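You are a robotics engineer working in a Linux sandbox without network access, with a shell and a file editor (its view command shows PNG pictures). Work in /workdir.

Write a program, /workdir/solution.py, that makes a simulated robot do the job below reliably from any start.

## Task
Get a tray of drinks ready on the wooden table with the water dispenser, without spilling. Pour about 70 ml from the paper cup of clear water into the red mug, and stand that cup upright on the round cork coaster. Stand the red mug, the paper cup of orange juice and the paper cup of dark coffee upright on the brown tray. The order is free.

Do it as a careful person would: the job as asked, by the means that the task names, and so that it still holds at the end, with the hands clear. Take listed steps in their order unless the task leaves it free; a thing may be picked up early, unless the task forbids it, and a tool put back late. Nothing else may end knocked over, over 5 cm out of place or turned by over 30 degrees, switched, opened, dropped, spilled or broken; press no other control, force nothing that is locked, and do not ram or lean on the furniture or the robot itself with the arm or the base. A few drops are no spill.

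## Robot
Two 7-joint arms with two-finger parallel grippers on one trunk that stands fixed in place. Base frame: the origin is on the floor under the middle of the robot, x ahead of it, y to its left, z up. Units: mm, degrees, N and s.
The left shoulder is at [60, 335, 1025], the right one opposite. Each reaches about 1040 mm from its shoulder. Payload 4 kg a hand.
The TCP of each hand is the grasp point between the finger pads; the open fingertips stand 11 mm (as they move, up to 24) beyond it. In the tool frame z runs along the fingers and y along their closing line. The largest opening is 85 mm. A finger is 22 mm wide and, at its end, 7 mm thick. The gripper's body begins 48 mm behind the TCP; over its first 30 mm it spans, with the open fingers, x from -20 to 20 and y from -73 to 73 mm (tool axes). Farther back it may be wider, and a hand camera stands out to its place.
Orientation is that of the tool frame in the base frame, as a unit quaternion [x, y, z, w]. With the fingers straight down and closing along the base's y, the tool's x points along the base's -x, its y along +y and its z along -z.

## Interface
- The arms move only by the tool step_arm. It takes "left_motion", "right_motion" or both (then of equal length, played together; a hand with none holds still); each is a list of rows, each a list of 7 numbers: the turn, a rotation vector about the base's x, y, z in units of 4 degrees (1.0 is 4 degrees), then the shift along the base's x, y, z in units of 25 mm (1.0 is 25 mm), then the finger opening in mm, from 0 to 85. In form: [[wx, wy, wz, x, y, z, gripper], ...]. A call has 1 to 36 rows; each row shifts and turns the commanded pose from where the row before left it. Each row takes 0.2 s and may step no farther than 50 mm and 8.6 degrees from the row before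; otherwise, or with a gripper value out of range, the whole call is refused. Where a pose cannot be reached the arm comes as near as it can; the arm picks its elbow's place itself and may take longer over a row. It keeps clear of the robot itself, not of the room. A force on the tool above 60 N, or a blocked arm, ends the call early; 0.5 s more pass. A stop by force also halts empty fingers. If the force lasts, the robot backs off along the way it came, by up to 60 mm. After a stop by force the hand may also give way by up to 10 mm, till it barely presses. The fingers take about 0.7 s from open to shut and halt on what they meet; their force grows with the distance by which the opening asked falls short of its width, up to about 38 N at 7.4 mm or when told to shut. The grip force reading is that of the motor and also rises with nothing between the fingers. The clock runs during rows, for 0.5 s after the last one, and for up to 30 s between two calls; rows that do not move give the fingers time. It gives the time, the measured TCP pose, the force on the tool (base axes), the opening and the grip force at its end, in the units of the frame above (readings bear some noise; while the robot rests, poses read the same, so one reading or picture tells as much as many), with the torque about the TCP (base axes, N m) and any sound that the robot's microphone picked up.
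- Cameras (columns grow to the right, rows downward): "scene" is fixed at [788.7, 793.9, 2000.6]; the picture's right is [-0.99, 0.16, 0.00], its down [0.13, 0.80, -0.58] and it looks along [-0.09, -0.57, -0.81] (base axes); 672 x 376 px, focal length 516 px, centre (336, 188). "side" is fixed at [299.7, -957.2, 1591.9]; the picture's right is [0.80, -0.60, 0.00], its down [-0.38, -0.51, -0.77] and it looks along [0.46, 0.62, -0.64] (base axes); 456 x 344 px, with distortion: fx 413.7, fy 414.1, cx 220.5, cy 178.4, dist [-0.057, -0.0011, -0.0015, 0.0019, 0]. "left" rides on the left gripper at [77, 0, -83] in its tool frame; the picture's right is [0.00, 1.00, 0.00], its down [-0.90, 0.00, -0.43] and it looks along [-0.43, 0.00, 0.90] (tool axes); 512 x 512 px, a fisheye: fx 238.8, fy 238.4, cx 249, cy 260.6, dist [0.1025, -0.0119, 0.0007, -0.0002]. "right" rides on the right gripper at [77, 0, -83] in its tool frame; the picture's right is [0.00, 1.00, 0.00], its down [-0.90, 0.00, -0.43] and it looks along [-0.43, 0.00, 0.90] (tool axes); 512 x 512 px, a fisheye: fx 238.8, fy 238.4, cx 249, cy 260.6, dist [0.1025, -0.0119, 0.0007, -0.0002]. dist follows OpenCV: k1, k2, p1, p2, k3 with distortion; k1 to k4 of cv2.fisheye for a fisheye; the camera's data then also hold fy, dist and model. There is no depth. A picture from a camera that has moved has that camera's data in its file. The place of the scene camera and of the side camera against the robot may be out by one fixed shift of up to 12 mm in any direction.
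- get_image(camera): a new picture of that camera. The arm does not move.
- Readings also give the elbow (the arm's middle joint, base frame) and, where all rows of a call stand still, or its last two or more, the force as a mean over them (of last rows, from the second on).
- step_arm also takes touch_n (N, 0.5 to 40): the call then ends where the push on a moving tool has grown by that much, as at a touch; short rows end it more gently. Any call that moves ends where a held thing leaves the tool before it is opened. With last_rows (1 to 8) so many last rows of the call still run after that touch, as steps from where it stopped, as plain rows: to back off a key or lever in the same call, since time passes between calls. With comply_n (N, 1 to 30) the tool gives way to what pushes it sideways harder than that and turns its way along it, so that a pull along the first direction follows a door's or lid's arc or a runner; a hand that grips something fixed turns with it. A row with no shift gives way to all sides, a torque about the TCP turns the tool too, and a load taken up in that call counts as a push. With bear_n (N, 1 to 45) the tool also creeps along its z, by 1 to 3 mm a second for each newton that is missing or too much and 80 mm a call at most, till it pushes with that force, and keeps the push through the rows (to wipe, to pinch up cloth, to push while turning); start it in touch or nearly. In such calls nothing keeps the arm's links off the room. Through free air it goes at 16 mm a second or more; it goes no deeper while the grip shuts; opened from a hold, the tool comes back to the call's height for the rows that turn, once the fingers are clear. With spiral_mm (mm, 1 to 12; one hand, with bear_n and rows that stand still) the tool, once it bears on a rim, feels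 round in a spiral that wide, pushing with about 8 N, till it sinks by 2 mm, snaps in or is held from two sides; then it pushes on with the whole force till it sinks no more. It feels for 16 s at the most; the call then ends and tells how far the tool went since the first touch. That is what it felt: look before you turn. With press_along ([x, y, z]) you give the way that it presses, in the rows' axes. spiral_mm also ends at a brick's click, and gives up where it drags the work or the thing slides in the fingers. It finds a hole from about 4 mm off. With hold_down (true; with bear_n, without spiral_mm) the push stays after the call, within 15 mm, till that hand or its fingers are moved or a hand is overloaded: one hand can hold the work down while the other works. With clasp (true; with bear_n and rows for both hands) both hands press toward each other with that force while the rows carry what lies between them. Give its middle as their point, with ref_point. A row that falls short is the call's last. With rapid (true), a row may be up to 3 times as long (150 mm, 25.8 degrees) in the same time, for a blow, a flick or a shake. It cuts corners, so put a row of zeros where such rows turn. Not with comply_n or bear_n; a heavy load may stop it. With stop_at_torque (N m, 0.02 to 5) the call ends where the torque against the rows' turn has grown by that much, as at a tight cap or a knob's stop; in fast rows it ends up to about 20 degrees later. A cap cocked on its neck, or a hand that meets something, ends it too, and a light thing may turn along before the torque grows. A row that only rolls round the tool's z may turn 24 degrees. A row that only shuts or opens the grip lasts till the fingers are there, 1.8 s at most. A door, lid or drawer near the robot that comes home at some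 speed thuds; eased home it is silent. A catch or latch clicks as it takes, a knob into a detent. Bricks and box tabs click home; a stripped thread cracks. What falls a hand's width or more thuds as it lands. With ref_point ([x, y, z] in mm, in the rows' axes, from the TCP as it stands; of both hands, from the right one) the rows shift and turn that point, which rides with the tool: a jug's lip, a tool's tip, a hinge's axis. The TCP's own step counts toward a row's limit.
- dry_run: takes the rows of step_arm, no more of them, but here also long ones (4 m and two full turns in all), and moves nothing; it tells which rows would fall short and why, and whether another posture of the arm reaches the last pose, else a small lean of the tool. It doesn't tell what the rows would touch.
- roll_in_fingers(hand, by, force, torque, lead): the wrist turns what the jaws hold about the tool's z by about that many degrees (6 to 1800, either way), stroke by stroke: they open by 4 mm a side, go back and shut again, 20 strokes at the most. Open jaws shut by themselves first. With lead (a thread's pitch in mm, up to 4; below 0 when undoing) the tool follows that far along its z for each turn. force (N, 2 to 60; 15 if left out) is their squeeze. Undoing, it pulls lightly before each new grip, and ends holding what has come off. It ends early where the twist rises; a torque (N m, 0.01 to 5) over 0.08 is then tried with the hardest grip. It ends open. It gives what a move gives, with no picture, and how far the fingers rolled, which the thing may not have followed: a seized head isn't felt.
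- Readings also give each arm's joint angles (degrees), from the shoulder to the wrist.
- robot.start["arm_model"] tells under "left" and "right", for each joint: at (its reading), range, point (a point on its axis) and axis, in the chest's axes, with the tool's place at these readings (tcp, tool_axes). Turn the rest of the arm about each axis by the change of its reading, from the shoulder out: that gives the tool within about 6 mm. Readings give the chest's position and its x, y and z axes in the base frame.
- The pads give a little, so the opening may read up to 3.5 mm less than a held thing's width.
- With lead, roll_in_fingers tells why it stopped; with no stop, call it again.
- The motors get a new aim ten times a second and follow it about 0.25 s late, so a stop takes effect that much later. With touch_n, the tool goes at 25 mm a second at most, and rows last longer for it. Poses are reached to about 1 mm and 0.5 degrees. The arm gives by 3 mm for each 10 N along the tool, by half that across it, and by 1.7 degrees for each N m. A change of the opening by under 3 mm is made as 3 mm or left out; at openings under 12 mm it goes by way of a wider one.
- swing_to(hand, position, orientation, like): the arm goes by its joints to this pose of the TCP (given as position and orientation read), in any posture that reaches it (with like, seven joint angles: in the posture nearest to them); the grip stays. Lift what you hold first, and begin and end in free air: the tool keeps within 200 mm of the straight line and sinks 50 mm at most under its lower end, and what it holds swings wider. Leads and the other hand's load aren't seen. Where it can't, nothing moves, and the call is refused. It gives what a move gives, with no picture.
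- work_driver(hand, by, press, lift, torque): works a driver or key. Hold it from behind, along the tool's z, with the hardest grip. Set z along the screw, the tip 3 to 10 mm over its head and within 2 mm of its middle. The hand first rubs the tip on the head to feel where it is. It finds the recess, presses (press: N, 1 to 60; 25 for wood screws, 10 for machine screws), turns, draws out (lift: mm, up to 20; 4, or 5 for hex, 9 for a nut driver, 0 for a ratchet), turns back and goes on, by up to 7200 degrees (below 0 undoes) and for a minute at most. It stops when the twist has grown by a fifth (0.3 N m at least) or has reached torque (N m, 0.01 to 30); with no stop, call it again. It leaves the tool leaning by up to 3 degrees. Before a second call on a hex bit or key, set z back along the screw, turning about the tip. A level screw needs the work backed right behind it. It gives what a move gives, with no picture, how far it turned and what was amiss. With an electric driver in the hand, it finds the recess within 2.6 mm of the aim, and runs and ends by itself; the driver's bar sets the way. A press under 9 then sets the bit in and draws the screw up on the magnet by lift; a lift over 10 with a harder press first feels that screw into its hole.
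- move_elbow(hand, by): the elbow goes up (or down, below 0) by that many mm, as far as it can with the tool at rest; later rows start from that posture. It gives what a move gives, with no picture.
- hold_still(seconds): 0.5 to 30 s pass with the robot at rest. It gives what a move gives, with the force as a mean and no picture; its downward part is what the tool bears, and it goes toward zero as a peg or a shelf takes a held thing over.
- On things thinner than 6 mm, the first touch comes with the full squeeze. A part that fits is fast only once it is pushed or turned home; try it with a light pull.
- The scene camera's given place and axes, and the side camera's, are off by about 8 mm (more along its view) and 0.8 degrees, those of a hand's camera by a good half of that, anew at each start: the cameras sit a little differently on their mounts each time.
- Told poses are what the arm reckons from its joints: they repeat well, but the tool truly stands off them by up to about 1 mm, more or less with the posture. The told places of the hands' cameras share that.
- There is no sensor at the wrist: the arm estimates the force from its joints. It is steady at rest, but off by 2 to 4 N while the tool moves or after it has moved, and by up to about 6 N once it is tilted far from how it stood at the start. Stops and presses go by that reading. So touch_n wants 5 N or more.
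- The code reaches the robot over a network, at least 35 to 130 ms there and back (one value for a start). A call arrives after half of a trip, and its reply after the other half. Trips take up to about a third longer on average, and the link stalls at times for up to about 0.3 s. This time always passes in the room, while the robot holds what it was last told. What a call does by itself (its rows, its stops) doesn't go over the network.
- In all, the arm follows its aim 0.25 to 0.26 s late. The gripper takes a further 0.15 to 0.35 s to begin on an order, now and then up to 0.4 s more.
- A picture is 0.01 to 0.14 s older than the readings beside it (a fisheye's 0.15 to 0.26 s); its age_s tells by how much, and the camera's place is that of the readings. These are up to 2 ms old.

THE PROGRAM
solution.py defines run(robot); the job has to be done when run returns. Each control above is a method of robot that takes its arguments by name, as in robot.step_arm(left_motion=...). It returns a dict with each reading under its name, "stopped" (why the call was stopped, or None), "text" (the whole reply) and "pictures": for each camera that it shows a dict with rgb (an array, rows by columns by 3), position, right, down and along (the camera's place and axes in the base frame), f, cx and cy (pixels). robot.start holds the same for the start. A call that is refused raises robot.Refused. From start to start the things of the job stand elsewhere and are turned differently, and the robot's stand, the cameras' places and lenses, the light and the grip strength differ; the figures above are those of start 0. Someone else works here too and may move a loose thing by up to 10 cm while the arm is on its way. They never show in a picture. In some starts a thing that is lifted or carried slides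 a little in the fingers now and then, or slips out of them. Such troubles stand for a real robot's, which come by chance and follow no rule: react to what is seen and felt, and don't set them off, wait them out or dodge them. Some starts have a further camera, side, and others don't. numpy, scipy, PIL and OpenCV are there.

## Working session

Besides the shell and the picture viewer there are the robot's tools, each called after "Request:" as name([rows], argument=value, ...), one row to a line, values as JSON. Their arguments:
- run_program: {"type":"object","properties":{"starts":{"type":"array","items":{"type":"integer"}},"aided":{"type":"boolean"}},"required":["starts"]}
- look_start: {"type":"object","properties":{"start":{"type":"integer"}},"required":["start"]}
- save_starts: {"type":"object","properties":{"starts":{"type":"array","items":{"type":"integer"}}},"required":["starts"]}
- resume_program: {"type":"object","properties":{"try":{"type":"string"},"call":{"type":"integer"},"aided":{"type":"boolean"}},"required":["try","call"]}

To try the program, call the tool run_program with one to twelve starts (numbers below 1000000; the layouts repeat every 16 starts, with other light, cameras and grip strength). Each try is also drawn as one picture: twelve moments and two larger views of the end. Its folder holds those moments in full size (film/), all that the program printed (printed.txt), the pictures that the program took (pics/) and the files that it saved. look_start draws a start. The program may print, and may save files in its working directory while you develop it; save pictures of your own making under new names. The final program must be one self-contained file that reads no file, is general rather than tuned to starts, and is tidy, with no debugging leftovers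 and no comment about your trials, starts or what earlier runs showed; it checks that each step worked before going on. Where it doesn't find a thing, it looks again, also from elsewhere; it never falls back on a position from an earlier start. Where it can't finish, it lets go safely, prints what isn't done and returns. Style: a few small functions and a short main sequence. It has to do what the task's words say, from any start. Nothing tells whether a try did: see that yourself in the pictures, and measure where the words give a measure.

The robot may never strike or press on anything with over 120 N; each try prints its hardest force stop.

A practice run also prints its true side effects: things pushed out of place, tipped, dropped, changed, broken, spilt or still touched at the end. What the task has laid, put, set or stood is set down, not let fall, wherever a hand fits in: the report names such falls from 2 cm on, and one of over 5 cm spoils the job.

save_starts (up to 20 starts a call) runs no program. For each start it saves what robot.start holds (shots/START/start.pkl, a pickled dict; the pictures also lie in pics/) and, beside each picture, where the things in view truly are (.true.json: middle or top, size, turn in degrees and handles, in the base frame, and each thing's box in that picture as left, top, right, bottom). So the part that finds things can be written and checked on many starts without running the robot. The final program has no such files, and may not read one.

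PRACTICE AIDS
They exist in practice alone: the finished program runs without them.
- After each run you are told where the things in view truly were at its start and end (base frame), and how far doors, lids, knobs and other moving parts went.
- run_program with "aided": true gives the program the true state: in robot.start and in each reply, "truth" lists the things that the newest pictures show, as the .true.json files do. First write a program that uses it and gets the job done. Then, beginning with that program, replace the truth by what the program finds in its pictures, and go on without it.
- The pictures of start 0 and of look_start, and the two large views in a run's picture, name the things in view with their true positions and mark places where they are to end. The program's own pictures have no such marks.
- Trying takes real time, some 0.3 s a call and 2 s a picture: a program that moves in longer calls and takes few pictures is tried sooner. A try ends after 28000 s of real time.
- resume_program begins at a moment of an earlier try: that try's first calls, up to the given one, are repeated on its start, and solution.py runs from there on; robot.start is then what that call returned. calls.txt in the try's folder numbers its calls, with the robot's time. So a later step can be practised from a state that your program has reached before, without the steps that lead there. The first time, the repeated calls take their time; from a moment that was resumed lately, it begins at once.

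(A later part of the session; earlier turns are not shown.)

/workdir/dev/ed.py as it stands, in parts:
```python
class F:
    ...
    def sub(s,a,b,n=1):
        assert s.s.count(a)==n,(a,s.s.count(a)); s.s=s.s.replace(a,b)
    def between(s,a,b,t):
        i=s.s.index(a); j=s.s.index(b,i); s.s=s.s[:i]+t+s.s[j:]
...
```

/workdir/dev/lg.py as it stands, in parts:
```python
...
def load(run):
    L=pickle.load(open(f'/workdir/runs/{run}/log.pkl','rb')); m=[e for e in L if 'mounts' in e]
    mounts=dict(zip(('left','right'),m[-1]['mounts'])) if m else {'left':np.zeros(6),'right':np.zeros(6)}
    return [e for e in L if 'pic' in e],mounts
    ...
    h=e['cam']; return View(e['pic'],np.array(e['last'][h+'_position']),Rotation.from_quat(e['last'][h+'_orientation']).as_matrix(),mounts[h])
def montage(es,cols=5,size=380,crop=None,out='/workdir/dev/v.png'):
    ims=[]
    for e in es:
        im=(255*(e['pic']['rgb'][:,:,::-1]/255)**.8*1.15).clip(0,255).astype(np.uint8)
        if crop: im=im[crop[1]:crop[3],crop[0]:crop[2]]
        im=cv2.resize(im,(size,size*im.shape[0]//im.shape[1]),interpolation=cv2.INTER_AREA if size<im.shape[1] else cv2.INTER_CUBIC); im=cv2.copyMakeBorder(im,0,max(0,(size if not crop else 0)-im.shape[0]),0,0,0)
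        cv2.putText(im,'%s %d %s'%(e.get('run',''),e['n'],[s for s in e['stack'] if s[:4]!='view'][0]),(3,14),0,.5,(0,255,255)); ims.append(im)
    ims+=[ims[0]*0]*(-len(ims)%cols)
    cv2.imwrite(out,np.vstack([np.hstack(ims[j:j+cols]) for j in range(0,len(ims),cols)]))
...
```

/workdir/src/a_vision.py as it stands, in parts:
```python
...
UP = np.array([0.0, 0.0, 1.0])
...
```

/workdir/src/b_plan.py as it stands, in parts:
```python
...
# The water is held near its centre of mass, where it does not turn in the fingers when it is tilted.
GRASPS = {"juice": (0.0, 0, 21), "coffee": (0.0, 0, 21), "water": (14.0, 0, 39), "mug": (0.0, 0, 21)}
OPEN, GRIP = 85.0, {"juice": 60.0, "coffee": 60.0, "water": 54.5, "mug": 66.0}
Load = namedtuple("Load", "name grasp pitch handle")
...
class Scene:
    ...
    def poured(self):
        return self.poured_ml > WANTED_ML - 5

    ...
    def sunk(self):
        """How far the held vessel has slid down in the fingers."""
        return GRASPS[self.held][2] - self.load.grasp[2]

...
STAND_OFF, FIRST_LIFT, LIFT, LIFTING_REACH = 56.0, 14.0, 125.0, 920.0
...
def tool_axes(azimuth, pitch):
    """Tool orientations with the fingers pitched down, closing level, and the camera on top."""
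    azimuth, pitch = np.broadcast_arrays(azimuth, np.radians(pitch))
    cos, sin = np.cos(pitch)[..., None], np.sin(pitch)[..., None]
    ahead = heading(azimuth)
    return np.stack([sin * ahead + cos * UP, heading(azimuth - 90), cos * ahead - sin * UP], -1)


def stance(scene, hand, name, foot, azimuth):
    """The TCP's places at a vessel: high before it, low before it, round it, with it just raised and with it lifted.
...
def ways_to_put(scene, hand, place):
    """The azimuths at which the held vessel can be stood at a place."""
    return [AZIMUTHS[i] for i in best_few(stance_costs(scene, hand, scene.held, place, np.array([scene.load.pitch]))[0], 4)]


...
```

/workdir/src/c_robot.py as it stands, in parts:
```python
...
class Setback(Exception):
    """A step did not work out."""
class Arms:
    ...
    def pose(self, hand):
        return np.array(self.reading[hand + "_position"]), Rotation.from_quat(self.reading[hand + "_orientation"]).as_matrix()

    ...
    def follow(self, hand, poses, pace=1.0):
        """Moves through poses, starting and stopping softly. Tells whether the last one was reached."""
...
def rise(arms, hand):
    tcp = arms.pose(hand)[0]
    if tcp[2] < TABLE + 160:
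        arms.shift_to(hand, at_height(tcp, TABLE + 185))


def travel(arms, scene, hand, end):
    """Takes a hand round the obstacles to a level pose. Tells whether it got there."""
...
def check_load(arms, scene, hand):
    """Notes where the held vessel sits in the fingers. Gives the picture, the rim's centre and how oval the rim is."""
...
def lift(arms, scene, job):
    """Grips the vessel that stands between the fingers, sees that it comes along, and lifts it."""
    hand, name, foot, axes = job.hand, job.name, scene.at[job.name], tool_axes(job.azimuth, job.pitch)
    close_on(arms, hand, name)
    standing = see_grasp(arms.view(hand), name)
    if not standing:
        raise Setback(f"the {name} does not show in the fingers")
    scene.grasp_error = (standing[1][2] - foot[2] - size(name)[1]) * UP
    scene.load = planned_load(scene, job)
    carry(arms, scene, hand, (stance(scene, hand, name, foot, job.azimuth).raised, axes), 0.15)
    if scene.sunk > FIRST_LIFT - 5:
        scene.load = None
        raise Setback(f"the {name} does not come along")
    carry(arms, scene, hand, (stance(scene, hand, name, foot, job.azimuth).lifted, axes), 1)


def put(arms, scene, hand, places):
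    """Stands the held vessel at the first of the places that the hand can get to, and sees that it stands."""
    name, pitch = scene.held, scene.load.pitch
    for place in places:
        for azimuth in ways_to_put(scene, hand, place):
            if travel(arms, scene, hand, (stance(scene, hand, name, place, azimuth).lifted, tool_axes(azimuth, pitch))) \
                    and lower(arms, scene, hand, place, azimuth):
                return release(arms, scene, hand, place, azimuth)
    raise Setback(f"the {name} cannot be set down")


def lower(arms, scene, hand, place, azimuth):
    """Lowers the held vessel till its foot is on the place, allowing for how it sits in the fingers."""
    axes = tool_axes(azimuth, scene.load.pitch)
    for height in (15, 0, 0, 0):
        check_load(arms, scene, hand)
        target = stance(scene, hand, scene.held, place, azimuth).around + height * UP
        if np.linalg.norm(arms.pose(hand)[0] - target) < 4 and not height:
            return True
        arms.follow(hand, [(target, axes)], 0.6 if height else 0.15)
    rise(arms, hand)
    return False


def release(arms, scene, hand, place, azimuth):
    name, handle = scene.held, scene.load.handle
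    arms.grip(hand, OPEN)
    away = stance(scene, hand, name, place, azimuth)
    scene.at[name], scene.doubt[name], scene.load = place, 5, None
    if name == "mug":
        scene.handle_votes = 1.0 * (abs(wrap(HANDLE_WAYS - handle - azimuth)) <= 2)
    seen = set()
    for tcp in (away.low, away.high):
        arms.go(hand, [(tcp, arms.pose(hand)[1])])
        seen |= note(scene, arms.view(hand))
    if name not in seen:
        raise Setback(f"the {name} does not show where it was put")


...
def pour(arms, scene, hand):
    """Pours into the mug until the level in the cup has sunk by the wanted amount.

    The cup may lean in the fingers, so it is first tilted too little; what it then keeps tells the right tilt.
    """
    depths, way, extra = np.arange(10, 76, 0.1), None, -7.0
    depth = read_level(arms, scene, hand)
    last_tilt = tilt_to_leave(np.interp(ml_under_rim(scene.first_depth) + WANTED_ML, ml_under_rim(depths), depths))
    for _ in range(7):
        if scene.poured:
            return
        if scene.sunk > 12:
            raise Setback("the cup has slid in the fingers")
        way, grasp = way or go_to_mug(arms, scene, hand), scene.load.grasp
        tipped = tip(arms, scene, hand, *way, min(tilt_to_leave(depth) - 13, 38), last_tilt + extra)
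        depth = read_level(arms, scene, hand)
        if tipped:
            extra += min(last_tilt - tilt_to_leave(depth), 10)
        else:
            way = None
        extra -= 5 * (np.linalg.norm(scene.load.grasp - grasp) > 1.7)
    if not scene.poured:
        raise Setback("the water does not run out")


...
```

```bash
cd /workdir && cat src/a_vision.py
```

```text
import contextlib
import copy
from collections import Counter, namedtuple

import cv2
import numpy as np
from scipy import ndimage
from scipy.optimize import least_squares
from scipy.spatial.transform import Rotation, Slerp

UP = np.array([0.0, 0.0, 1.0])
TABLE = 750.0
CUP_R, CUP_H = 36.5, 80.0
MUG_R, MUG_H = 39.0, 95.0
COASTER_R, COASTER_H = 50.0, 6.0
TRAY_HALF, TRAY_CORNER, TRAY_RIM, TRAY_FLOOR = (105.0, 60.0), 45.0, 20.0, 4.0
TAP_HEIGHT, TAP_SPACING = 139.0, 94.0
HANDLE_WAYS = np.arange(0, 360, 4)
GRIPPER_OUTLINE = ([0, 0.28, 0.3, 0.44, 0.62, 0.86, 1.1], [0.58, 0.58, 0.11, 0.12, 0.33, 0.35, 0.62])
KNUCKLE_HOLES = np.array([[20.6, side * y, z] for side in (-1, 1) for y, z in ((29.3, -59.2), (23.7, -65.7))])


# ---------------------------------------------------------------- geometry

def heading(degrees):
    """Level unit vectors in the given directions."""
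    a = np.radians(degrees)
    return np.stack([np.cos(a), np.sin(a), 0 * a], -1)


def bearing(v):
    return np.degrees(np.arctan2(v[..., 1], v[..., 0]))


def flat(v):
    """Level length of vectors."""
    return np.hypot(v[..., 0], v[..., 1])


def wrap(degrees, period=360):
    return (degrees + period / 2) % period - period / 2


def turn(rotvec):
    return Rotation.from_rotvec(rotvec, degrees=True).as_matrix()


def turned(v, degrees):
    """A vector turned about the upright by the given angles."""
    return v[0] * heading(degrees) + v[1] * heading(degrees + 90) + v[2] * UP


def at_height(point, z):
    return np.array([point[0], point[1], z])


def grid(centre, half, step):
    """A level square of points; rows run along x, columns along y."""
    line = np.arange(-half, half + step / 2, step)
    x, y = np.meshgrid(line, line, indexing="ij")
    return np.asarray(centre) + np.dstack([x, y, 0 * x])


def outline(radius, half=(0, 0), yaw=0.0):
    """Points and outward normals of a level rectangle with round corners, by default a circle."""
    ways = heading(np.arange(0, 360, 5))
    points = ways / abs(ways).max(1, keepdims=True) * [half[0] + radius, half[1] + radius, 0]
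    core = np.clip(points, [-half[0], -half[1], 0], [*half, 0])
    out = (points - core) / flat(points - core)[:, None]
    return (core + radius * out) @ turn(yaw * UP).T, out @ turn(yaw * UP).T


# ---------------------------------------------------------------- seeing

class View:
    """A hand camera's picture; mount is that camera's correction (shift, turn) in tool axes.

    colour holds the logarithms of green, red/green and blue/green, each less the value of the wooden table.
    """

    def __init__(self, picture, tcp, axes, mount):
        self.picture, self.tcp, self.axes, self.mount = picture, tcp, axes, mount
        rgb = cv2.GaussianBlur(picture["rgb"].astype(np.float32), (0, 0), 0.7) + 4
        self.white = np.log(np.minimum(rgb[..., 0], rgb[..., 2]))
        r, g, b = np.moveaxis(np.log(cv2.GaussianBlur(rgb, (0, 0), 0.7)), 2, 0)
        colour = np.dstack([g, r - g, b - g])
        wood = (abs(r - g - 0.07) < 0.1) & (abs(b - g + 0.36) < 0.14) & (g > 3.6)
        self.colour = colour - (np.median(colour[wood], 0) if wood.sum() > 500 else np.float32([4.5, 0.07, -0.31]))

    @property
    def eye(self):
        return np.asarray(self.picture["position"]) + self.axes @ self.mount[:3]

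    @property
    def azimuth(self):
        return bearing(self.axes[:, 1]) + 90

    def pixels(self, points):
        p = self.picture
        twist = turn(self.axes @ self.mount[3:])
        c = (points - self.eye) @ twist @ np.column_stack([p["right"], p["down"], p["along"]])
        off = flat(c) + 1e-9
        angle = np.minimum(np.arctan2(off, c[..., 2]), 1.5)
        scale = angle * np.polyval([*p["dist"][::-1], 1], angle ** 2) / off
        return np.stack([p["cx"] + p["f"] * scale * c[..., 0], p["cy"] + p["fy"] * scale * c[..., 1]], -1)

    def sample(self, image, points):
        uv = self.pixels(points).astype(np.float32)
        values = cv2.remap(image, uv.reshape(-1, uv.shape[-2], 2), None, cv2.INTER_LINEAR)
        return values.reshape(uv.shape[:-1] + image.shape[2:])

    def sees(self, points):
        """Whether points lie in the lens's circle and are not hidden by the open gripper."""
        p = self.picture
        uv = self.pixels(points)
        off = (uv - [p["cx"], p["cy"]]) / p["f"]
        clear = off[..., 1] < np.interp(abs(off[..., 0]), *GRIPPER_OUTLINE)
        return clear & (flat(off) < 1.16) & (abs(uv - 255.5) < 252).all(-1)

    def pixel_size(self, point):
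        return np.linalg.norm(point - self.eye) / self.picture["f"]

    def steepness(self, point):
        return (self.eye[2] - point[2]) / np.linalg.norm(point - self.eye)


def edge_offsets(view, image, ring, out, reach):
    """For each point of a ring, how far outward the image falls most steeply, and how steeply."""
    steps = np.linspace(-reach, reach, 41)
    profile = view.sample(image, ring[:, None] + steps[:, None] * out[:, None])
    fall = -ndimage.gaussian_filter1d(profile, 1.5, order=1, mode="nearest") * np.hanning(45)[2:-2] ** 0.3
    best = np.clip(fall.argmax(1), 1, 39)
    a, b, c = (fall[np.arange(len(best)), best + i] for i in (-1, 0, 1))
    shift = np.clip(0.5 * (a - c) / np.minimum(a - 2 * b + c, -1e-9), -1, 1)
    return steps[best] + shift * reach / 20, b * 20 / reach


def robust_fit(basis, values, usable, spread):
    """A linear fit that disregards stray values. Gives its coefficients and which values it fits."""
    weight = usable * 1.0
    for _ in range(6):
        coefficients = np.linalg.lstsq(basis * weight[:, None], values * weight, rcond=None)[0]
        miss = (values - basis @ coefficients) / spread
        weight = usable / (1 + miss ** 2)
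    return coefficients, usable & (abs(miss) < 1.3)


def fit_outline(view, image, centre, radius, half=(0, 0), yaw=0.0, slack=5):
    """Fits an outline to where the image falls. Gives centre, radius, yaw and the share of it that was seen."""
    pixel = view.pixel_size(centre)
    for reach in (slack + pixel, 2 + 1.5 * pixel, 1 + 1.5 * pixel):
        ring, out = outline(radius, half, yaw)
        basis = np.column_stack([out[:, :2], np.ones(len(out)), np.cross(ring, out)[:, 2].round(6)])
        offset, fall = edge_offsets(view, image, centre + ring, out, reach)
        good = view.sees(centre + ring) & (fall * pixel > 0.015)
        if good.sum() < 20:
            return centre, radius, yaw, 0.0
        change, fits = robust_fit(basis, offset, good, 0.3 + 0.4 * pixel + 0.01 * half[0])
        centre, radius, yaw = centre + [*change[:2], 0], radius + change[2], yaw + np.degrees(change[3])
        if not 20 < radius < 70:
            return centre, radius, yaw, 0.0
    return centre, radius, yaw, fits.mean()


def outline_matches(view, image, z, radius, half=(0, 0), yaws=(0.0,), step=2.5, least=0.42):
    """(centre, yaw) of the places at height z where the image falls outward along an outline, best first."""
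    points = grid(at_height(view.eye, z), min(1.9 * (view.eye[2] - z), 800), step)
    gx, gy = np.gradient(cv2.GaussianBlur(view.sample(image, points), (0, 0), 0.8))
    weight = view.sees(points) / (np.hypot(gx, gy) + 0.02)
    size = int((np.hypot(*half) + radius) / step) + 4
    scores = []
    for yaw in yaws:
        ring, out = outline(radius, half, yaw)
        kernel = np.zeros((2 * size + 1, 2 * size + 1, 3))
        np.add.at(kernel, tuple((ring[:, :2] / step + size).round().astype(int).T), -out / len(out))
        kernel = cv2.GaussianBlur(kernel, (0, 0), 0.7)
        scores.append(cv2.filter2D(gx * weight, -1, kernel[..., 0]) + cv2.filter2D(gy * weight, -1, kernel[..., 1]))
    score, which = np.max(scores, 0), np.argmax(scores, 0)
    peaks = (score == ndimage.maximum_filter(score, 15)) & (score > least)
    return [(points[peaks][i], yaws[which[peaks][i]]) for i in np.argsort(-score[peaks])[:12]]


def name_rim(view, centre, radius):
    """Tells by the colours on, in and under a rim whose it is."""
    pixel = view.pixel_size(centre)
    rim = np.median(view.sample(view.colour, centre + outline(radius - 1.5 - pixel)[0]), 0)
    edge = np.median(view.sample(view.colour, centre + outline(radius + 0.3 * pixel)[0]), 0)
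    disc = grid(centre, 26, 2)
    inside = view.sample(view.colour, disc)[flat(disc - centre) < 27]
    near_side = centre + (radius - 5) * heading(bearing(view.eye - centre) + np.linspace(-40, 40, 9))
    wall = np.median(view.sample(view.colour, near_side - np.linspace(14, 40, 6)[:, None, None] * UP), (0, 1))
    light, red, blue = inside.T
    if not (rim[0] > -0.6 and 0.08 < rim[2] < 0.42):
        return None
    if np.mean(blue < -0.3) > 0.12:
        return "juice"
    if np.mean((light < rim[0] - 0.5) & (rim[1] + 0.06 < red) & (red < 0.4) & (blue > -0.1)) > 0.1 and wall[1] < 0.3:
        return "coffee"
    if wall[1] > 0.3 or edge[1] > 0.07:
        return "mug" if np.mean(red > 0.2) < 0.1 and (rim[1] > -0.035 or edge[1] > 0.12) else None
    if edge[1] < -0.065:
        return "other mug" if wall[1] < -0.22 else None
    if np.mean(red < rim[1] - 0.05) > 0.07 and rim[1] < -0.035 and rim[2] < 0.27:
        return "water"


def find_vessels(view, known=()):
    """The rim centres of the cups and mugs that a picture shows, by name.

    A rim whose colours tell nothing takes the name of the known (name, place) at which it is.
    """
    found = {}
    for z, edge, names in ((TABLE + CUP_H, CUP_R, ("water", "juice", "coffee")), (TABLE + MUG_H, MUG_R, ("mug", "other mug"))):
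        for start, _ in outline_matches(view, view.white, z, edge + 0.5):
            centre, radius, _, share = fit_outline(view, view.white, start, edge)
            steep = view.steepness(centre)
            if share > 0.7 and steep > 0.5 and abs(radius - edge) < 5:
                name = name_rim(view, centre, radius) or next((n for n, place in known if n in names and flat(place - centre) < 15), None)
                if name in names and share * steep > found.get(name, (0,))[0]:
                    found[name] = share * steep, centre
    return {name: centre for name, (_, centre) in found.items()}


def rim_in_hand(view, name):
    """The centre of the rim between the fingers and its width across them as a share of its length; or None.

    A gripped paper cup is oval, so its distance from the camera is told by its length along the fingers.
    """
    radius, parts = size(name)[0], heading(np.arange(-150, 151, 5))[:, :2]
    ways = heading(view.azimuth + np.array([0, 90]))
    centre, out = view.tcp + turned(GRASPS[name], view.azimuth), parts @ ways
    tries = np.mgrid[-21:13:1.5, -4.5:5:1.5, 0.6:1.15:0.025, 0.75:1.01:0.05].reshape(4, -1).T
    tries[:, 2:] = radius * tries[:, 2:3] * np.column_stack([np.ones(len(tries)), tries[:, 3]])
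    rings = centre + (tries[:, None, :2] + tries[:, None, 2:] * parts) @ ways
    bright = cv2.GaussianBlur(view.white, (0, 0), 1.2)
    crest = view.sample(bright, rings - 1.3 * out)
    contrast = np.minimum(crest - view.sample(bright, rings + 1.5 * out), 3 * (crest - view.sample(bright, rings - 4.5 * out)) + 0.1)
    shape = tries[np.clip(contrast, -0.1, 0.25).mean(1).argmax()]
    for reach in (2.5, 1.5):
        offset, fall = edge_offsets(view, view.white, centre + (shape[:2] + shape[2:] * parts) @ ways, out, reach)
        change, fits = robust_fit(np.column_stack([parts, parts ** 2]), offset, fall > 0.03, 0.4)
        shape = shape + change
    if fits.mean() > 0.55:
        return view.eye + (centre + shape[:2] @ ways - view.eye) * radius / shape[2], shape[3] / shape[2]


def inner_radius(depth):
    """The paper cup's, so far under its rim."""
    return 33.7 - 0.12 * depth


def water_depth(view, rim, oval):
    """How far the water in the held cup stands under its rim, or None. The cup may lean a little."""
    blue = cv2.GaussianBlur(view.colour[..., 2] - view.colour[..., 1], (0, 0), 0.7)
    parts, ways = heading(np.arange(0, 360, 5))[:, :2], heading(view.azimuth + np.array([0, 90]))
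    out, spokes = parts @ ways, (parts * [1, oval]) @ ways

    def line(shape, wider=0.0):
        depth, shift = shape[..., None, 2:], shape[..., None, :2] @ ways
        return rim - depth * UP + shift + inner_radius(depth) * spokes + wider * out

    def shows(points):
        through = view.eye + (points - view.eye) * (rim[2] - view.eye[2]) / (points[..., 2:] - view.eye[2]) - rim
        return flat(through @ ways.T / [1, oval]) < CUP_R - 5

    tries = np.mgrid[-15:10, -3:4, 12:74:1.5].reshape(3, -1).T
    step = np.clip(view.sample(blue, line(tries, -1.2)) - view.sample(blue, line(tries, 1.2)), -0.03, 0.1)
    score = np.mean(step * shows(line(tries)), 1)
    shape = tries[score.argmax()]
    for reach in (2.5, 2, 2):
        offset, fall = edge_offsets(view, blue, line(shape), out, reach)
        change, fits = robust_fit(np.column_stack([parts, np.sum(out * spokes, 1)]), offset, shows(line(shape)) & (fall > 0.01), 0.55)
        sink = -change[2] / (0.12 + inner_radius(shape[2]) / (view.eye[2] - rim[2] + shape[2]))
        ray = line(shape).mean(0) - view.eye
        shape = shape + [*(change[:2] + sink * ways @ ray / -ray[2]), sink]
    return shape[2] if score.max() > 0.024 and fits.mean() > 0.4 else None


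def handle_votes(view, rim):
    """For each of HANDLE_WAYS, how much the picture speaks for the mug's handle standing out that way."""
    profile = np.array([[52, -19], [58, -19], [64, -22], [69, -28], [71, -36], [71, -44], [69, -52]])
    points = rim + heading(HANDLE_WAYS)[:, None] * profile[:, :1] + UP * profile[:, 1:]
    ray = points - view.eye
    crossings = [view.eye + ray * (rim[2] - depth - view.eye[2]) / ray[..., 2:] for depth in np.linspace(0, MUG_H, 12)]
    beside = flat(np.array(crossings) - rim).min(0) > MUG_R + 2 + 1.5 * view.pixel_size(rim)
    light, red, _ = np.moveaxis(view.sample(view.colour, points), -1, 0)
    handle = view.sees(points) & beside & (red > 0.3) & (light + red > -0.75)
    narrow = handle & ~np.roll(handle, 7, 0) & ~np.roll(handle, -7, 0)
    votes = narrow.sum(1) - 0.7 * np.sum(view.sees(points) & beside & (red < 0.2), 1)
    return ndimage.gaussian_filter1d(votes, 1, mode="wrap") / view.pixel_size(rim)


def shows_wood(view, points):
    light, red, blue = np.moveaxis(view.sample(view.colour, points), -1, 0)
    return view.sees(points) & (light > -0.5) & (abs(red) < 0.06) & (abs(blue) < 0.11)


def shows_tray(view, points):
    light, red, blue = np.moveaxis(view.sample(view.colour, points), -1, 0)
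    return view.sees(points) & (light < -0.15) & (0.07 < red) & (red < 0.3) & (blue > 0)


def find_coaster(view):
    """The middle of the coaster's top, or None."""
    cork = cv2.GaussianBlur(2 * np.minimum(view.colour[..., 1], 0.15), (0, 0), 1)
    for start, _ in outline_matches(view, cork, TABLE + COASTER_H, COASTER_R, least=0.3):
        centre, radius, _, share = fit_outline(view, cork, start, COASTER_R)
        light, red, blue = np.median(view.sample(view.colour, centre + outline(COASTER_R - 6)[0]), 0)
        coloured = light > -0.7 and 0.08 < red < 0.28 and -0.2 < blue < 0.08
        juice = np.mean(view.sample(view.colour, grid(centre, 30, 5))[..., 2] < -0.3) > 0.1
        on_wood = shows_wood(view, centre + outline(COASTER_R + 12)[0]).mean() > 0.3
        if share > 0.5 and abs(radius - COASTER_R) < 3 and view.steepness(centre) > 0.5 and coloured and on_wood and not juice:
            return centre


def find_tray(view, known=None):
    """The middle of the tray's floor and the direction of its long side, or None.

    Where much of it is hidden the fit is ambiguous, and counts only if it confirms the known place.
    """
    brown = cv2.GaussianBlur(2 * np.minimum(view.colour[..., 1], 0.12) + np.clip(view.colour[..., 2], -0.2, 0.2), (0, 0), 1)
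    ends = abs(outline(TRAY_CORNER, TRAY_HALF)[1][:, 0]) > 0.7
    for start, yaw in outline_matches(view, brown, TABLE + TRAY_RIM, TRAY_CORNER, TRAY_HALF, np.arange(0, 180, 6), 5, 0.25):
        centre, radius, yaw, share = fit_outline(view, brown, start, TRAY_CORNER, TRAY_HALF, yaw, 10)
        inner, outer = (centre + outline(TRAY_CORNER + wider, TRAY_HALF, yaw)[0] for wider in (-10, 22))
        border = shows_tray(view, inner) & shows_wood(view, outer)
        stray = shows_wood(view, inner) | shows_tray(view, inner) & shows_tray(view, outer)
        seen = min(share - 0.2, border.mean(), border[ends].mean())
        enough = 0.25 if known is not None and flat(centre - known) < 10 else 0.45
        if seen > enough and abs(radius - TRAY_CORNER) < 4 and stray.mean() < 0.1:
            return at_height(centre, TABLE + TRAY_FLOOR), yaw


def find_taps(views):
    """The point between the dispenser's pink and blue tap labels, or None."""
    points = grid([700, -300, TABLE + TAP_HEIGHT], 800, 4)
    side = np.array([0, TAP_SPACING / 2, 0])
    score = 0
    for view in views:
        pink, between, blue = (view.sample(view.colour, points + k * side) for k in (1, 0, -1))
        fits = (pink[..., 1] > 0.35) & (pink[..., 2] > 0.22) & (pink[..., 0] > -0.6) & (abs(between[..., 1]) < 0.2)
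        score = score + ndimage.gaussian_filter(1.0 * (fits & (blue[..., 1] < -0.2) & (blue[..., 2] > 0.6)), 2)
    return points[np.unravel_index(score.argmax(), score.shape)] if score.max() > 0.4 else None


def find_holes(view):
    """Pixels of the four dark holes in the open gripper's knuckles; NaN for one that does not show."""
    image = cv2.GaussianBlur(view.white, (0, 0), 1.3)
    around = [np.roll(image, np.round(8 * h[:2]).astype(int), (0, 1)) for h in heading(np.arange(0, 360, 30))]
    dot = ndimage.maximum_filter(np.clip(np.min(around, 0) - image, 0, 0.5), 5)
    shifts = np.mgrid[-16:16, -16:16, -16:16].reshape(3, -1).T
    holes = view.tcp + (KNUCKLE_HOLES[:, None] + shifts) @ view.axes.T
    score = view.sample(dot, holes.reshape(-1, 32, 3)).reshape(4, -1)
    best = np.argmax(score.sum(0) - 0.002 * np.linalg.norm(shifts, axis=1))
    spots = view.pixels(holes[:, best])
    dark = cv2.GaussianBlur(image, (0, 0), 5) - image
    for spot in list(spots) * 6:
        patch = cv2.getRectSubPix(dark, (13, 13), tuple(spot))
        spot += np.array(ndimage.center_of_mass(np.maximum(patch - 0.4 * patch.max(), 1e-6))[::-1]) - 6
    spots[(score[:, best] < 0.25) | (spots[:, 1] > 503)] = np.nan
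    return spots


def calibrate(views, mounts):
    """Corrects the cameras' mounts so that the grippers show where they are and all views agree on the rims."""
    holes = [(view, find_holes(view)) for view in {id(view.mount): view for view in views}.values()]

    def misfit(x, sightings):
        for mount, values in zip(mounts, x[:12].reshape(2, 6)):
            mount[:] = values
        errors = [np.nan_to_num(view.pixels(view.tcp + KNUCKLE_HOLES @ view.axes.T) - uv).ravel() / 0.5 for view, uv in holes]
        errors += [(view.pixels(at_height(x[12 + 2 * i:], z)) - uv) / spread for view, i, z, uv, spread in sightings]
        return np.concatenate([*errors, x[:12] / np.tile([4, 4, 6, 0.4, 0.4, 0.4], 2)])

    x = least_squares(misfit, np.zeros(12), loss="soft_l1", args=([],)).x
    found = [(view, name, rim) for view in views for name, rim in find_vessels(view).items()]
    names = sorted({name for _, name, _ in found})
    x = np.concatenate([x, *(np.median([rim[:2] for _, n, rim in found if n == name], 0) for name in names)])
    sightings = [(view, names.index(name), rim[2], view.pixels(rim), 0.3 + 0.5 / view.pixel_size(rim)) for view, name, rim in found]
    for loss in ("soft_l1", "cauchy"):
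        x = least_squares(misfit, x, loss=loss, args=(sightings,)).x
    misfit(x, sightings)
```

```bash
cd /workdir; cat dev/hook.py; cat dev/cl.py; cat dev/ed.py; ls dev; ls runs
```

```text
# ======== dev hook
import pickle as _pk, traceback as _tb, sys as _sys, time as _tm
_LOG=[]; _TXT=[]
np.set_printoptions(precision=1,suppress=True,linewidth=250)
class _Proxy:
    def __init__(s,r): s._r=r; s.start=r.start; s.Refused=r.Refused; s.last=r.start; s.n=0
    def __getattr__(s,k):
        f=getattr(s._r,k)
        def g(**kw):
            fr=_sys._getframe(1); st=[]
            while fr and len(st)<5: st.append('%s:%d'%(fr.f_code.co_name,fr.f_lineno)); fr=fr.f_back
            s.n+=1
            try: r=f(**kw)
            except Exception as e: _TXT.append('%d REFUSED %s %s'%(s.n,k,e)); raise
            if k=='get_image':
                p=r['pictures'][kw['camera']]
                _LOG.append(dict(n=s.n,cam=kw['camera'],pic=dict(p),last={a:b for a,b in s.last.items() if a not in('pictures','arm_model')},truth=r.get('truth'),stack=st))
                _TXT.append('%d pic %s %s'%(s.n,kw['camera'],st[1:3]))
            elif k=='dry_run': _TXT.append('%d dry %s'%(s.n,r['text'][:300].replace('\n',' ')))
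            else:
                s.last=r; h=kw.get('hand') or ('left' if 'left_motion' in kw else 'right' if 'right_motion' in kw else None)
                if h: _TXT.append('%d %.1f %s %s %s F%s gap %s/%s q%s e%d %s %s'%(s.n,r['t'],k,h,r[h+'_position'],r[h+'_wrist_force'],r[h+'_finger_gap'],r[h+'_gripper_force'],np.round(r[h+'_joint angles']).astype(int).tolist(),r[h+'_elbow'][2],r['stopped'] or '',[x for x in st if x[:3] not in('fol','go:')][:2]))
                ex=[l for l in r['text'].split('\n') if l and not l.startswith(('t:','left_','right_','chest')) and 'joints allow' not in l]
                if k=='hold_still': _TXT.append('%d %.1f hold %s'%(s.n,r['t'],' '.join('%s/%s'%(r[h+'_finger_gap'],r[h+'_gripper_force']) for h in SHOULDER if r[h+'_finger_gap']<84)))
                if ex and (h or 'heard' in r['text']): _TXT.append('     ! '+' / '.join(ex)[:300])
            return r
        return g
def _wrap(name,show):
    f=globals().get(name)
    if f is None: return
    def g(*a,**k):
        r=f(*a,**k); t=show(r,*a,**k)
        if t: _TXT.append('  > '+t)
        return r
    globals()[name]=g
_wrap('next_job',lambda r,*a:'JOB %s %s p%d az%d %s c%d'%(r.hand,r.name,r.pitch,r.azimuth,r.place,r.cost))
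_wrap('note',lambda r,scene,*a,**k:'note '+' '.join('%s%s'%(n,scene.at[n].round(1)) for n in sorted(r))+' handle %d'%scene.handle)
_wrap('calibrate',lambda r,v,m:_LOG.append(dict(mounts=[x.copy() for x in m])))
_wrap('water_depth',lambda r,*a:'depth %s'%(r and round(r,2)))
_wrap('tip',lambda r,*a:'TIP %s %s'%(r,np.round(a[3:],1)))
_wrap('read_level',lambda r,a,s,h:'LEVEL %.1f poured %.1f'%(r,s.poured_ml))
_wrap('see_grasp',lambda r,v,n:'inhand %s %s'%(n,r and '%s %.2f'%(r[0].round(1),r[2])))
_run=run; _print=print
def print(*a): _TXT.append('  PRINT '+' '.join(map(str,a))); _print(*a)
def run(robot):
    try: _run(_Proxy(robot))
    except Exception: _TXT.append(_tb.format_exc()); _print(_tb.format_exc()[-500:])
    open('log.txt','w').write('\n'.join(_TXT)); _pk.dump(_LOG,open('log.pkl','wb'))
"""compact log: cl.py RUN a b [q]  |  cl.py RUN (summary)"""
import sys,re
L=open('/workdir/runs/%s/log.txt'%sys.argv[1]).read().split('\n')
L=[re.sub(r'stops so far: \d+( / )?','',l) for l in L]; L=[l for l in L if l.strip()!='!']
n=0; out=[]; hold=[]
if len(sys.argv)<3:
    for l in L:
        m=re.match(r'(\d+) ',l); n=int(m[1]) if m else n
        if re.search(r'JOB|TIP|LEVEL|PRINT|REFUSED|Error| ! ',l):
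            t=l.strip(' >!').replace('stopped in row','stop').replace(': the held thing left the tool; the commanded pose is now the measured one',' LEFT').replace(' hand)',')').replace('PRINT Trying again: ','AGAIN ')
            out.append(('\n' if 'JOB' in l else '')+'%d %s'%(n,re.sub(r' +',' ',t)[:110]))
    print(' | '.join(out)); sys.exit()
a,b=int(sys.argv[2]),int(sys.argv[3]); Q=len(sys.argv)>4
for l in L:
    m=re.match(r'(\d+) ',l); n=int(m[1]) if m else n
    if not a<=n<=b or ' pic ' in l or 'every row' in l: continue
    if ' hold' in l[:16]: hold.append(l.split('hold')[1].strip()); continue
    if any(hold): out.append('h '+','.join(hold))
    hold=[]
    m=re.match(r'(\d+) ([\d.]+) (\w+) (\w+) (\[.*?\]) F(\[.*?\]) gap (\S+) q(\[.*?\]) e(\d+) (.*?) (\[.*)',l)
    if m:
        p=[round(x) for x in eval(m[5])]; fn=re.findall(r"'(\w+):",m[11]); F=eval(m[6])
        out.append('%s t%s %s%s%s g%s%s%s'%(m[1],m[2],fn[0] if fn else '',str(p).replace(' ',''),' F%s'%str([round(x) for x in F]).replace(' ','') if max(map(abs,F))>6 else '',m[7],' q'+m[8].replace(' ','') if Q else '',''))
    else: out.append(re.sub(r' +',' ',l.strip(' >!').replace('stopped in row','STOP').replace(': the held thing left the tool; the commanded pose is now the measured one',' LEFT'))[:150])
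print(' | '.join(out))
class F:
    def __init__(s,p): s.p='/workdir/src/'+p; s.s=open(s.p).read()
    def sub(s,a,b,n=1):
        assert s.s.count(a)==n,(a,s.s.count(a)); s.s=s.s.replace(a,b)
    def between(s,a,b,t):
        i=s.s.index(a); j=s.s.index(b,i); s.s=s.s[:i]+t+s.s[j:]
    def __enter__(s): return s
    def __exit__(s,e,*a):
        if e is None: open(s.p,'w').write(s.s)
base.py
cam.py
cl.py
cone.py
creep.py
data.py
dbg.py
e_deep.py
e_far.py
e_grip.py
e_pour.py
e_rec.py
e_rec2.py
e_rec3.py
e_rec4.py
e_rec5.py
e_ts.py
ed.py
feat.pkl
feat.py
holes.pkl
hook.py
inh.py
kk.py
layouts.pkl
lg.py
m0.png
m1.png
mont.py
mounts.pkl
moved.py
mugl.py
notes.pkl
o1.txt
o2.txt
p1.py
p2.py
p3.py
rims.pkl
side.png
slide.py
sv.py
t1.py
t10.py
t11.py
t12.py
t13.py
t14.py
t15.py
t16.py
t2.py
t3.py
t4.py
t5.py
t6.py
t7.py
t8.py
t9.py
tr.py
tr2.py
tr3.py
v.png
v0.png
wd.py
wd2.py
002_start0
003_start0
004_start0
004_start1
004_start2
004_start3
004_start4
004_start5
004_start6
004_start7
005_start10
005_start11
005_start12
005_start13
005_start14
005_start15
005_start8
005_start9
006_start0
007_start0
008_start0
008_start1
008_start2
008_start3
008_start4
008_start6
009_start0
010_start2
011_start2
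012_start0
012_start4
012_start6
013_start3
013_start4
013_start5
014_start5
015_start5
016_start5
017_start0
017_start1
017_start3
017_start4
018_start1
018_start2
018_start5
018_start6
018_start7
018_start8
019_start5
019_start7
020_start7
021_start5
021_start7
022_start5
022_start7
023_start6
024_start6
025_start12
025_start6
025_start7
025_start9
026_start10
026_start11
026_start13
026_start14
026_start15
026_start9
027_start10
```

```bash
cd /workdir && python3 dev/cl.py 026_start9 | head -c 3000; echo; cat dev/creep.py; python3 dev/creep.py 026 | head -c 5000
```

```text
24 JOB right water p40 az30 [649.7 143.9 756. ] c0 | 52 LEVEL 28.5 poured 0.0 | 65 TIP True [-20. -65. 32.4 58.4] | 69 LEVEL 47.0 poured 49.4 | 76 TIP True [-20. -65. 38. 59.5] | 80 LEVEL 50.8 poured 58.6 | 87 TIP True [-20. -65. 38. 58.2] | 91 LEVEL 50.6 poured 58.2 | 98 TIP True [-20. -65. 38. 62.] | 102 LEVEL 53.6 poured 65.3 | 108 heard: thud / stop 10 (right) LEFT | 122 PRINT Setback: the water has left the fingers | 
275 JOB right juice p40 az50 [ 753.5 -571.3 754. ] c0 | 301 stop 16 (right) LEFT | 
332 JOB left coffee p30 az-50 [ 665.3 -437.1 754. ] c26 | 
385 JOB right mug p50 az30 [ 648.3 -541.3 754. ] c11 | 450 PRINT Poured 65 ml of 70 ml. | 450 PRINT Not done: the water does not stand ready on the coaster.

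"""true in-hand creep (tool x,z, lean) at each upright picture, per carry; prints only changes"""
import sys,glob; sys.path[:0]=['dev']
from lg import *
for d in sorted(sum((glob.glob('runs/%s*/log.pkl'%p) for p in sys.argv[1:]),[])):
    run=d.split('/')[1]; E,m=load(run); segs=[]; cur=None
    for e in E:
        h=e['cam']; gap=e['last'][h+'_finger_gap']
        if gap>83: cur=None; continue
        v=view(e,m); c=held_truth(e,v)
        if not c: continue
        if cur is None: cur=[]; segs.append(cur)
        st=' '.join(e['stack']); tag='T' if abs(v.axes[2,1])>0.03 else 'L' if 'read_level' in st else 'c' if 'carry' in st else 'w' if 'lower' in st else 'v'
        cur.append((tag,(np.array(c['centre'])-v.tcp)@v.axes,c['tilt'],gap,e['last'][h+'_gripper_force'],np.degrees(np.arcsin(-v.axes[2,2]))))
    out=[]
    for s in segs:
        g=np.median([x[3] for x in s]); k='w' if g<57 else 'm' if g>70 else 'c'; t=''; last=s[0]
        for x in s[1:]:
            if x[0]=='T': t+='T'; continue
            if abs(x[1][2]-last[1][2])>1.6 or abs(x[2]-last[2])>2:
                if k!='m' or abs(x[2]-last[2])>1: t+='%s(%.0f,%.0f,%d°)'%(x[0],*(x[1]-s[0][1])[::2],x[2])
                last=x
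        out.append('%s%.0f/%.1f %s'%(k,s[0][5],np.mean([x[4] for x in s]),t) if k!='m' else 'm'+t)
    print(run[1:].replace('_start','_'),' | '.join(out[:8]))
26_10 w40/1.9 TT | c40/1.7  | c40/2.1  | c40/1.9  | m
26_11 w40/1.7 TT | c40/2.0  | c20/1.3 c(1,2,3°) | m
26_13 w40/1.9 TT | c40/1.7  | c40/2.1  | c40/1.9  | m
26_14 w50/1.5 c(-1,3,5°)TL(-1,7,9°)TL(3,10,11°) | w50/1.8 Tw(1,2,4°) | c40/2.0 w(-1,2,2°) | c40/2.0 w(-2,-1,3°) | c40/1.4 w(-3,3,4°)w(-6,8,8°) | c40/1.9 v(-3,0,4°)w(-7,2,7°) | mc(0,5,3°)
26_15 c40/1.6 v(-2,-2,3°) | c40/1.7  | w50/1.6 TL(0,3,5°)TTw(1,5,8°) | m
26_9 w40/1.7 c(-0,3,3°)TL(1,6,8°)TTTL(0,8,9°)v(1,9,13°) | c40/1.7 c(-2,0,3°)v(-5,0,7°) | c30/1.7  | mw(0,2,2°)
```

```bash
cd /workdir && cp -r src src_ctx5 && cat > /tmp/e1.py <<'EOF'
import sys; sys.path.insert(0,'/workdir/dev')
from ed import F
with F('b_plan.py') as f:
    f.sub('"water": (14.0, 0, 39)','"water": (8.0, 0, 36)')
    f.sub('"water": 54.5','"water": 56.0')
    f.sub('WANTED_ML - 5','WANTED_ML - 6')
    f.between('    @property\n    def sunk(self):','    @property\n    def handle','''    @property
    def slid(self):
        """How far the held vessel's rim has moved in the fingers: ahead, to the left and up."""
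        return self.load.grasp - GRASPS[self.held]

''')
with F('c_robot.py') as f:
    f.sub('if scene.sunk > FIRST_LIFT - 5:','if scene.slid[2] < 5 - FIRST_LIFT:')
    f.sub('if scene.sunk > 12:','if np.linalg.norm(scene.slid) > 14:')
    f.sub('None, -7.0','None, -5.0')
    f.sub('extra -= 5 * (','extra -= 2 * (')
    f.between('def put(arms','def release(','''def put(arms, scene, hand, places):
    """Stands the held vessel at the first of the places that the hand can get to, and sees that it stands."""
    name, pitch = scene.held, scene.load.pitch
    for place in places:
        for azimuth in ways_to_put(scene, hand, place):
            if travel(arms, scene, hand, (stance(scene, hand, name, place, azimuth).lifted, tool_axes(azimuth, pitch))):
                if lower(arms, scene, hand, place, azimuth):
                    return release(arms, scene, hand, place, azimuth)
                rise(arms, hand)
                break
    raise Setback(f"the {name} cannot be set down")


def lower(arms, scene, hand, place, azimuth):
    """Lowers the held vessel till its foot is on the place, allowing for how it sits in the fingers.

    Tells whether it got there; it has not if something under it pushes it up in the fingers.
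    """
    axes, lowest = tool_axes(azimuth, scene.load.pitch), np.inf
    for height in (15, 0, 0, 0, 0):
        check_load(arms, scene, hand)
        lowest = min(lowest, scene.slid[2])
        if scene.slid[2] > lowest + 6:
            return False
        target = stance(scene, hand, scene.held, place, azimuth).around + height * UP
        if np.linalg.norm(arms.pose(hand)[0] - target) < 4 and not height:
            return True
        arms.follow(hand, [(target, axes)], 0.6 if height else 0.15)
    return False


''')
EOF
python3 /tmp/e1.py && ./build.sh dev
```

```text
1309 solution.py
```

Request:
run_program(starts=[9,14,5,1], aided=true)

```text
start 9: the program ran to its end; ended at 430 s after 284 calls; force stops 0; side effects: none; picture: runs/028_start9/film.png
truly, at the start (base frame, mm): paper cup middle [805.0, 66.0, 790.0], turned 95.0 degrees; mug middle [601.0, -61.0, 797.0], turned 62.0 degrees; coaster top [648.0, 143.0, 756.0], turned 37.0 degrees; tray top [678.0, -522.0, 754.0], turned -57.0 degrees; paper cup middle [673.0, 320.0, 790.0], turned 64.0 degrees; paper cup middle [859.0, 162.0, 790.0], turned 3.0 degrees; coaster middle [648.0, 143.0, 753.0], turned 37.0 degrees
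truly, at the end (base frame, mm): paper cup middle [649.0, 142.0, 796.0], turned 102.0 degrees; mug middle [679.0, -436.0, 801.0], turned -14.0 degrees; coaster top [648.0, 143.0, 756.0], turned 37.0 degrees; tray top [678.0, -522.0, 754.0], turned -57.0 degrees; paper cup middle [748.0, -572.0, 794.0], turned -6.0 degrees; paper cup middle [647.0, -540.0, 794.0], turned -40.0 degrees
truly, parts that move: dispenser power switch turns from -12 (shut) to 12 (open) degrees: -12 at the start, -12 to -12 on the way, -12 at the end; cold tap lever turns from 0 (shut) to 13 (open) degrees: -0 at the start, -0 to -0 on the way, -0 at the end; dispenser heat switch turns from -12 (shut) to 12 (open) degrees: -12 at the start, -12 to -12 on the way, -12 at the end; hot tap lever turns from 0 (shut) to 13 (open) degrees: -0 at the start, -0 to -0 on the way, -0 at the end
Poured 65 ml of 70 ml.

start 14: the program ran to its end; ended at 523 s after 367 calls; force stops 0; side effects: none; picture: runs/028_start14/film.png
truly, at the start (base frame, mm): paper cup middle [776.0, 57.0, 790.0], turned 43.0 degrees; mug middle [597.0, 1.0, 797.0], turned -116.0 degrees; coaster top [623.0, 199.0, 756.0], turned 137.0 degrees; tray top [664.0, -535.0, 754.0], turned -141.0 degrees; paper cup middle [813.0, 365.0, 790.0], turned 64.0 degrees; paper cup middle [944.0, 193.0, 790.0], turned 98.0 degrees
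truly, at the end (base frame, mm): paper cup middle [623.0, 197.0, 796.0], turned 53.0 degrees; mug middle [626.0, -497.0, 801.0], turned 153.0 degrees; coaster top [623.0, 199.0, 756.0], turned 137.0 degrees; tray top [664.0, -535.0, 754.0], turned -141.0 degrees; paper cup middle [616.0, -612.0, 794.0], turned -17.0 degrees; paper cup middle [747.0, -513.0, 794.0], turned 47.0 degrees
truly, parts that move: hot tap lever turns from 0 (shut) to 13 (open) degrees: -0 at the start, -0 to -0 on the way, -0 at the end; cold tap lever turns from 0 (shut) to 13 (open) degrees: -0 at the start, -0 to -0 on the way, -0 at the end; dispenser power switch turns from -12 (shut) to 12 (open) degrees: -12 at the start, -12 to -12 on the way, -12 at the end; dispenser heat switch turns from -12 (shut) to 12 (open) degrees: -12 at the start, -12 to -12 on the way, -12 at the end
Poured 66 ml of 70 ml.

start 5: the program ran to its end; ended at 411 s after 268 calls; force stops 0; side effects: none; picture: runs/028_start5/film.png
truly, at the start (base frame, mm): paper cup middle [865.0, 33.0, 790.0], turned 14.0 degrees; mug middle [705.0, -113.0, 797.0], turned 175.0 degrees; coaster top [692.0, 21.0, 756.0], turned -41.0 degrees; tray top [720.0, -370.0, 754.0], turned -90.0 degrees; paper cup middle [789.0, 231.0, 790.0], turned -149.0 degrees; paper cup middle [938.0, 194.0, 790.0], turned -123.0 degrees
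truly, at the end (base frame, mm): paper cup middle [688.0, 23.0, 796.0], turned 5.0 degrees; mug middle [671.0, -365.0, 801.0], turned 154.0 degrees; coaster top [692.0, 21.0, 756.0], turned -41.0 degrees; tray top [720.0, -370.0, 754.0], turned -90.0 degrees; paper cup middle [751.0, -453.0, 794.0], turned 159.0 degrees; paper cup middle [757.0, -288.0, 794.0], turned -153.0 degrees
truly, parts that move: cold tap lever turns from 0 (shut) to 13 (open) degrees: -0 at the start, -0 to -0 on the way, -0 at the end; dispenser power switch turns from -12 (shut) to 12 (open) degrees: -12 at the start, -12 to -12 on the way, -12 at the end; dispenser heat switch turns from -12 (shut) to 12 (open) degrees: -12 at the start, -12 to -12 on the way, -12 at the end; hot tap lever turns from 0 (shut) to 13 (open) degrees: -0 at the start, -0 to -0 on the way, -0 at the end
Poured 73 ml of 70 ml.

start 1: the program ran to its end; ended at 404 s after 268 calls; force stops 0; side effects: none; picture: runs/028_start1/film.png
truly, at the start (base frame, mm): paper cup middle [757.0, 93.0, 790.0], turned -167.0 degrees; mug middle [602.0, 2.0, 797.0], turned -24.0 degrees; coaster top [594.0, 133.0, 756.0], turned 7.0 degrees; tray top [670.0, -320.0, 754.0], turned -90.0 degrees; paper cup middle [713.0, 276.0, 790.0], turned -5.0 degrees; paper cup middle [908.0, 175.0, 790.0], turned 52.0 degrees; coaster middle [594.0, 133.0, 753.0], turned 7.0 degrees
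truly, at the end (base frame, mm): paper cup middle [595.0, 131.0, 796.0], turned -170.0 degrees; mug middle [650.0, -322.0, 801.0], turned -4.0 degrees; coaster top [594.0, 133.0, 756.0], turned 7.0 degrees; tray top [670.0, -320.0, 754.0], turned -90.0 degrees; paper cup middle [706.0, -403.0, 794.0], turned -55.0 degrees; paper cup middle [705.0, -239.0, 794.0], turned 21.0 degrees
truly, parts that move: hot tap lever turns from 0 (shut) to 13 (open) degrees: -0 at the start, -0 to -0 on the way, -0 at the end; cold tap lever turns from 0 (shut) to 13 (open) degrees: -0 at the start, -0 to -0 on the way, -0 at the end; dispenser power switch turns from -12 (shut) to 12 (open) degrees: -12 at the start, -12 to -12 on the way, -12 at the end; dispenser heat switch turns from -12 (shut) to 12 (open) degrees: -12 at the start, -12 to -12 on the way, -12 at the end
Poured 64 ml of 70 ml.
```

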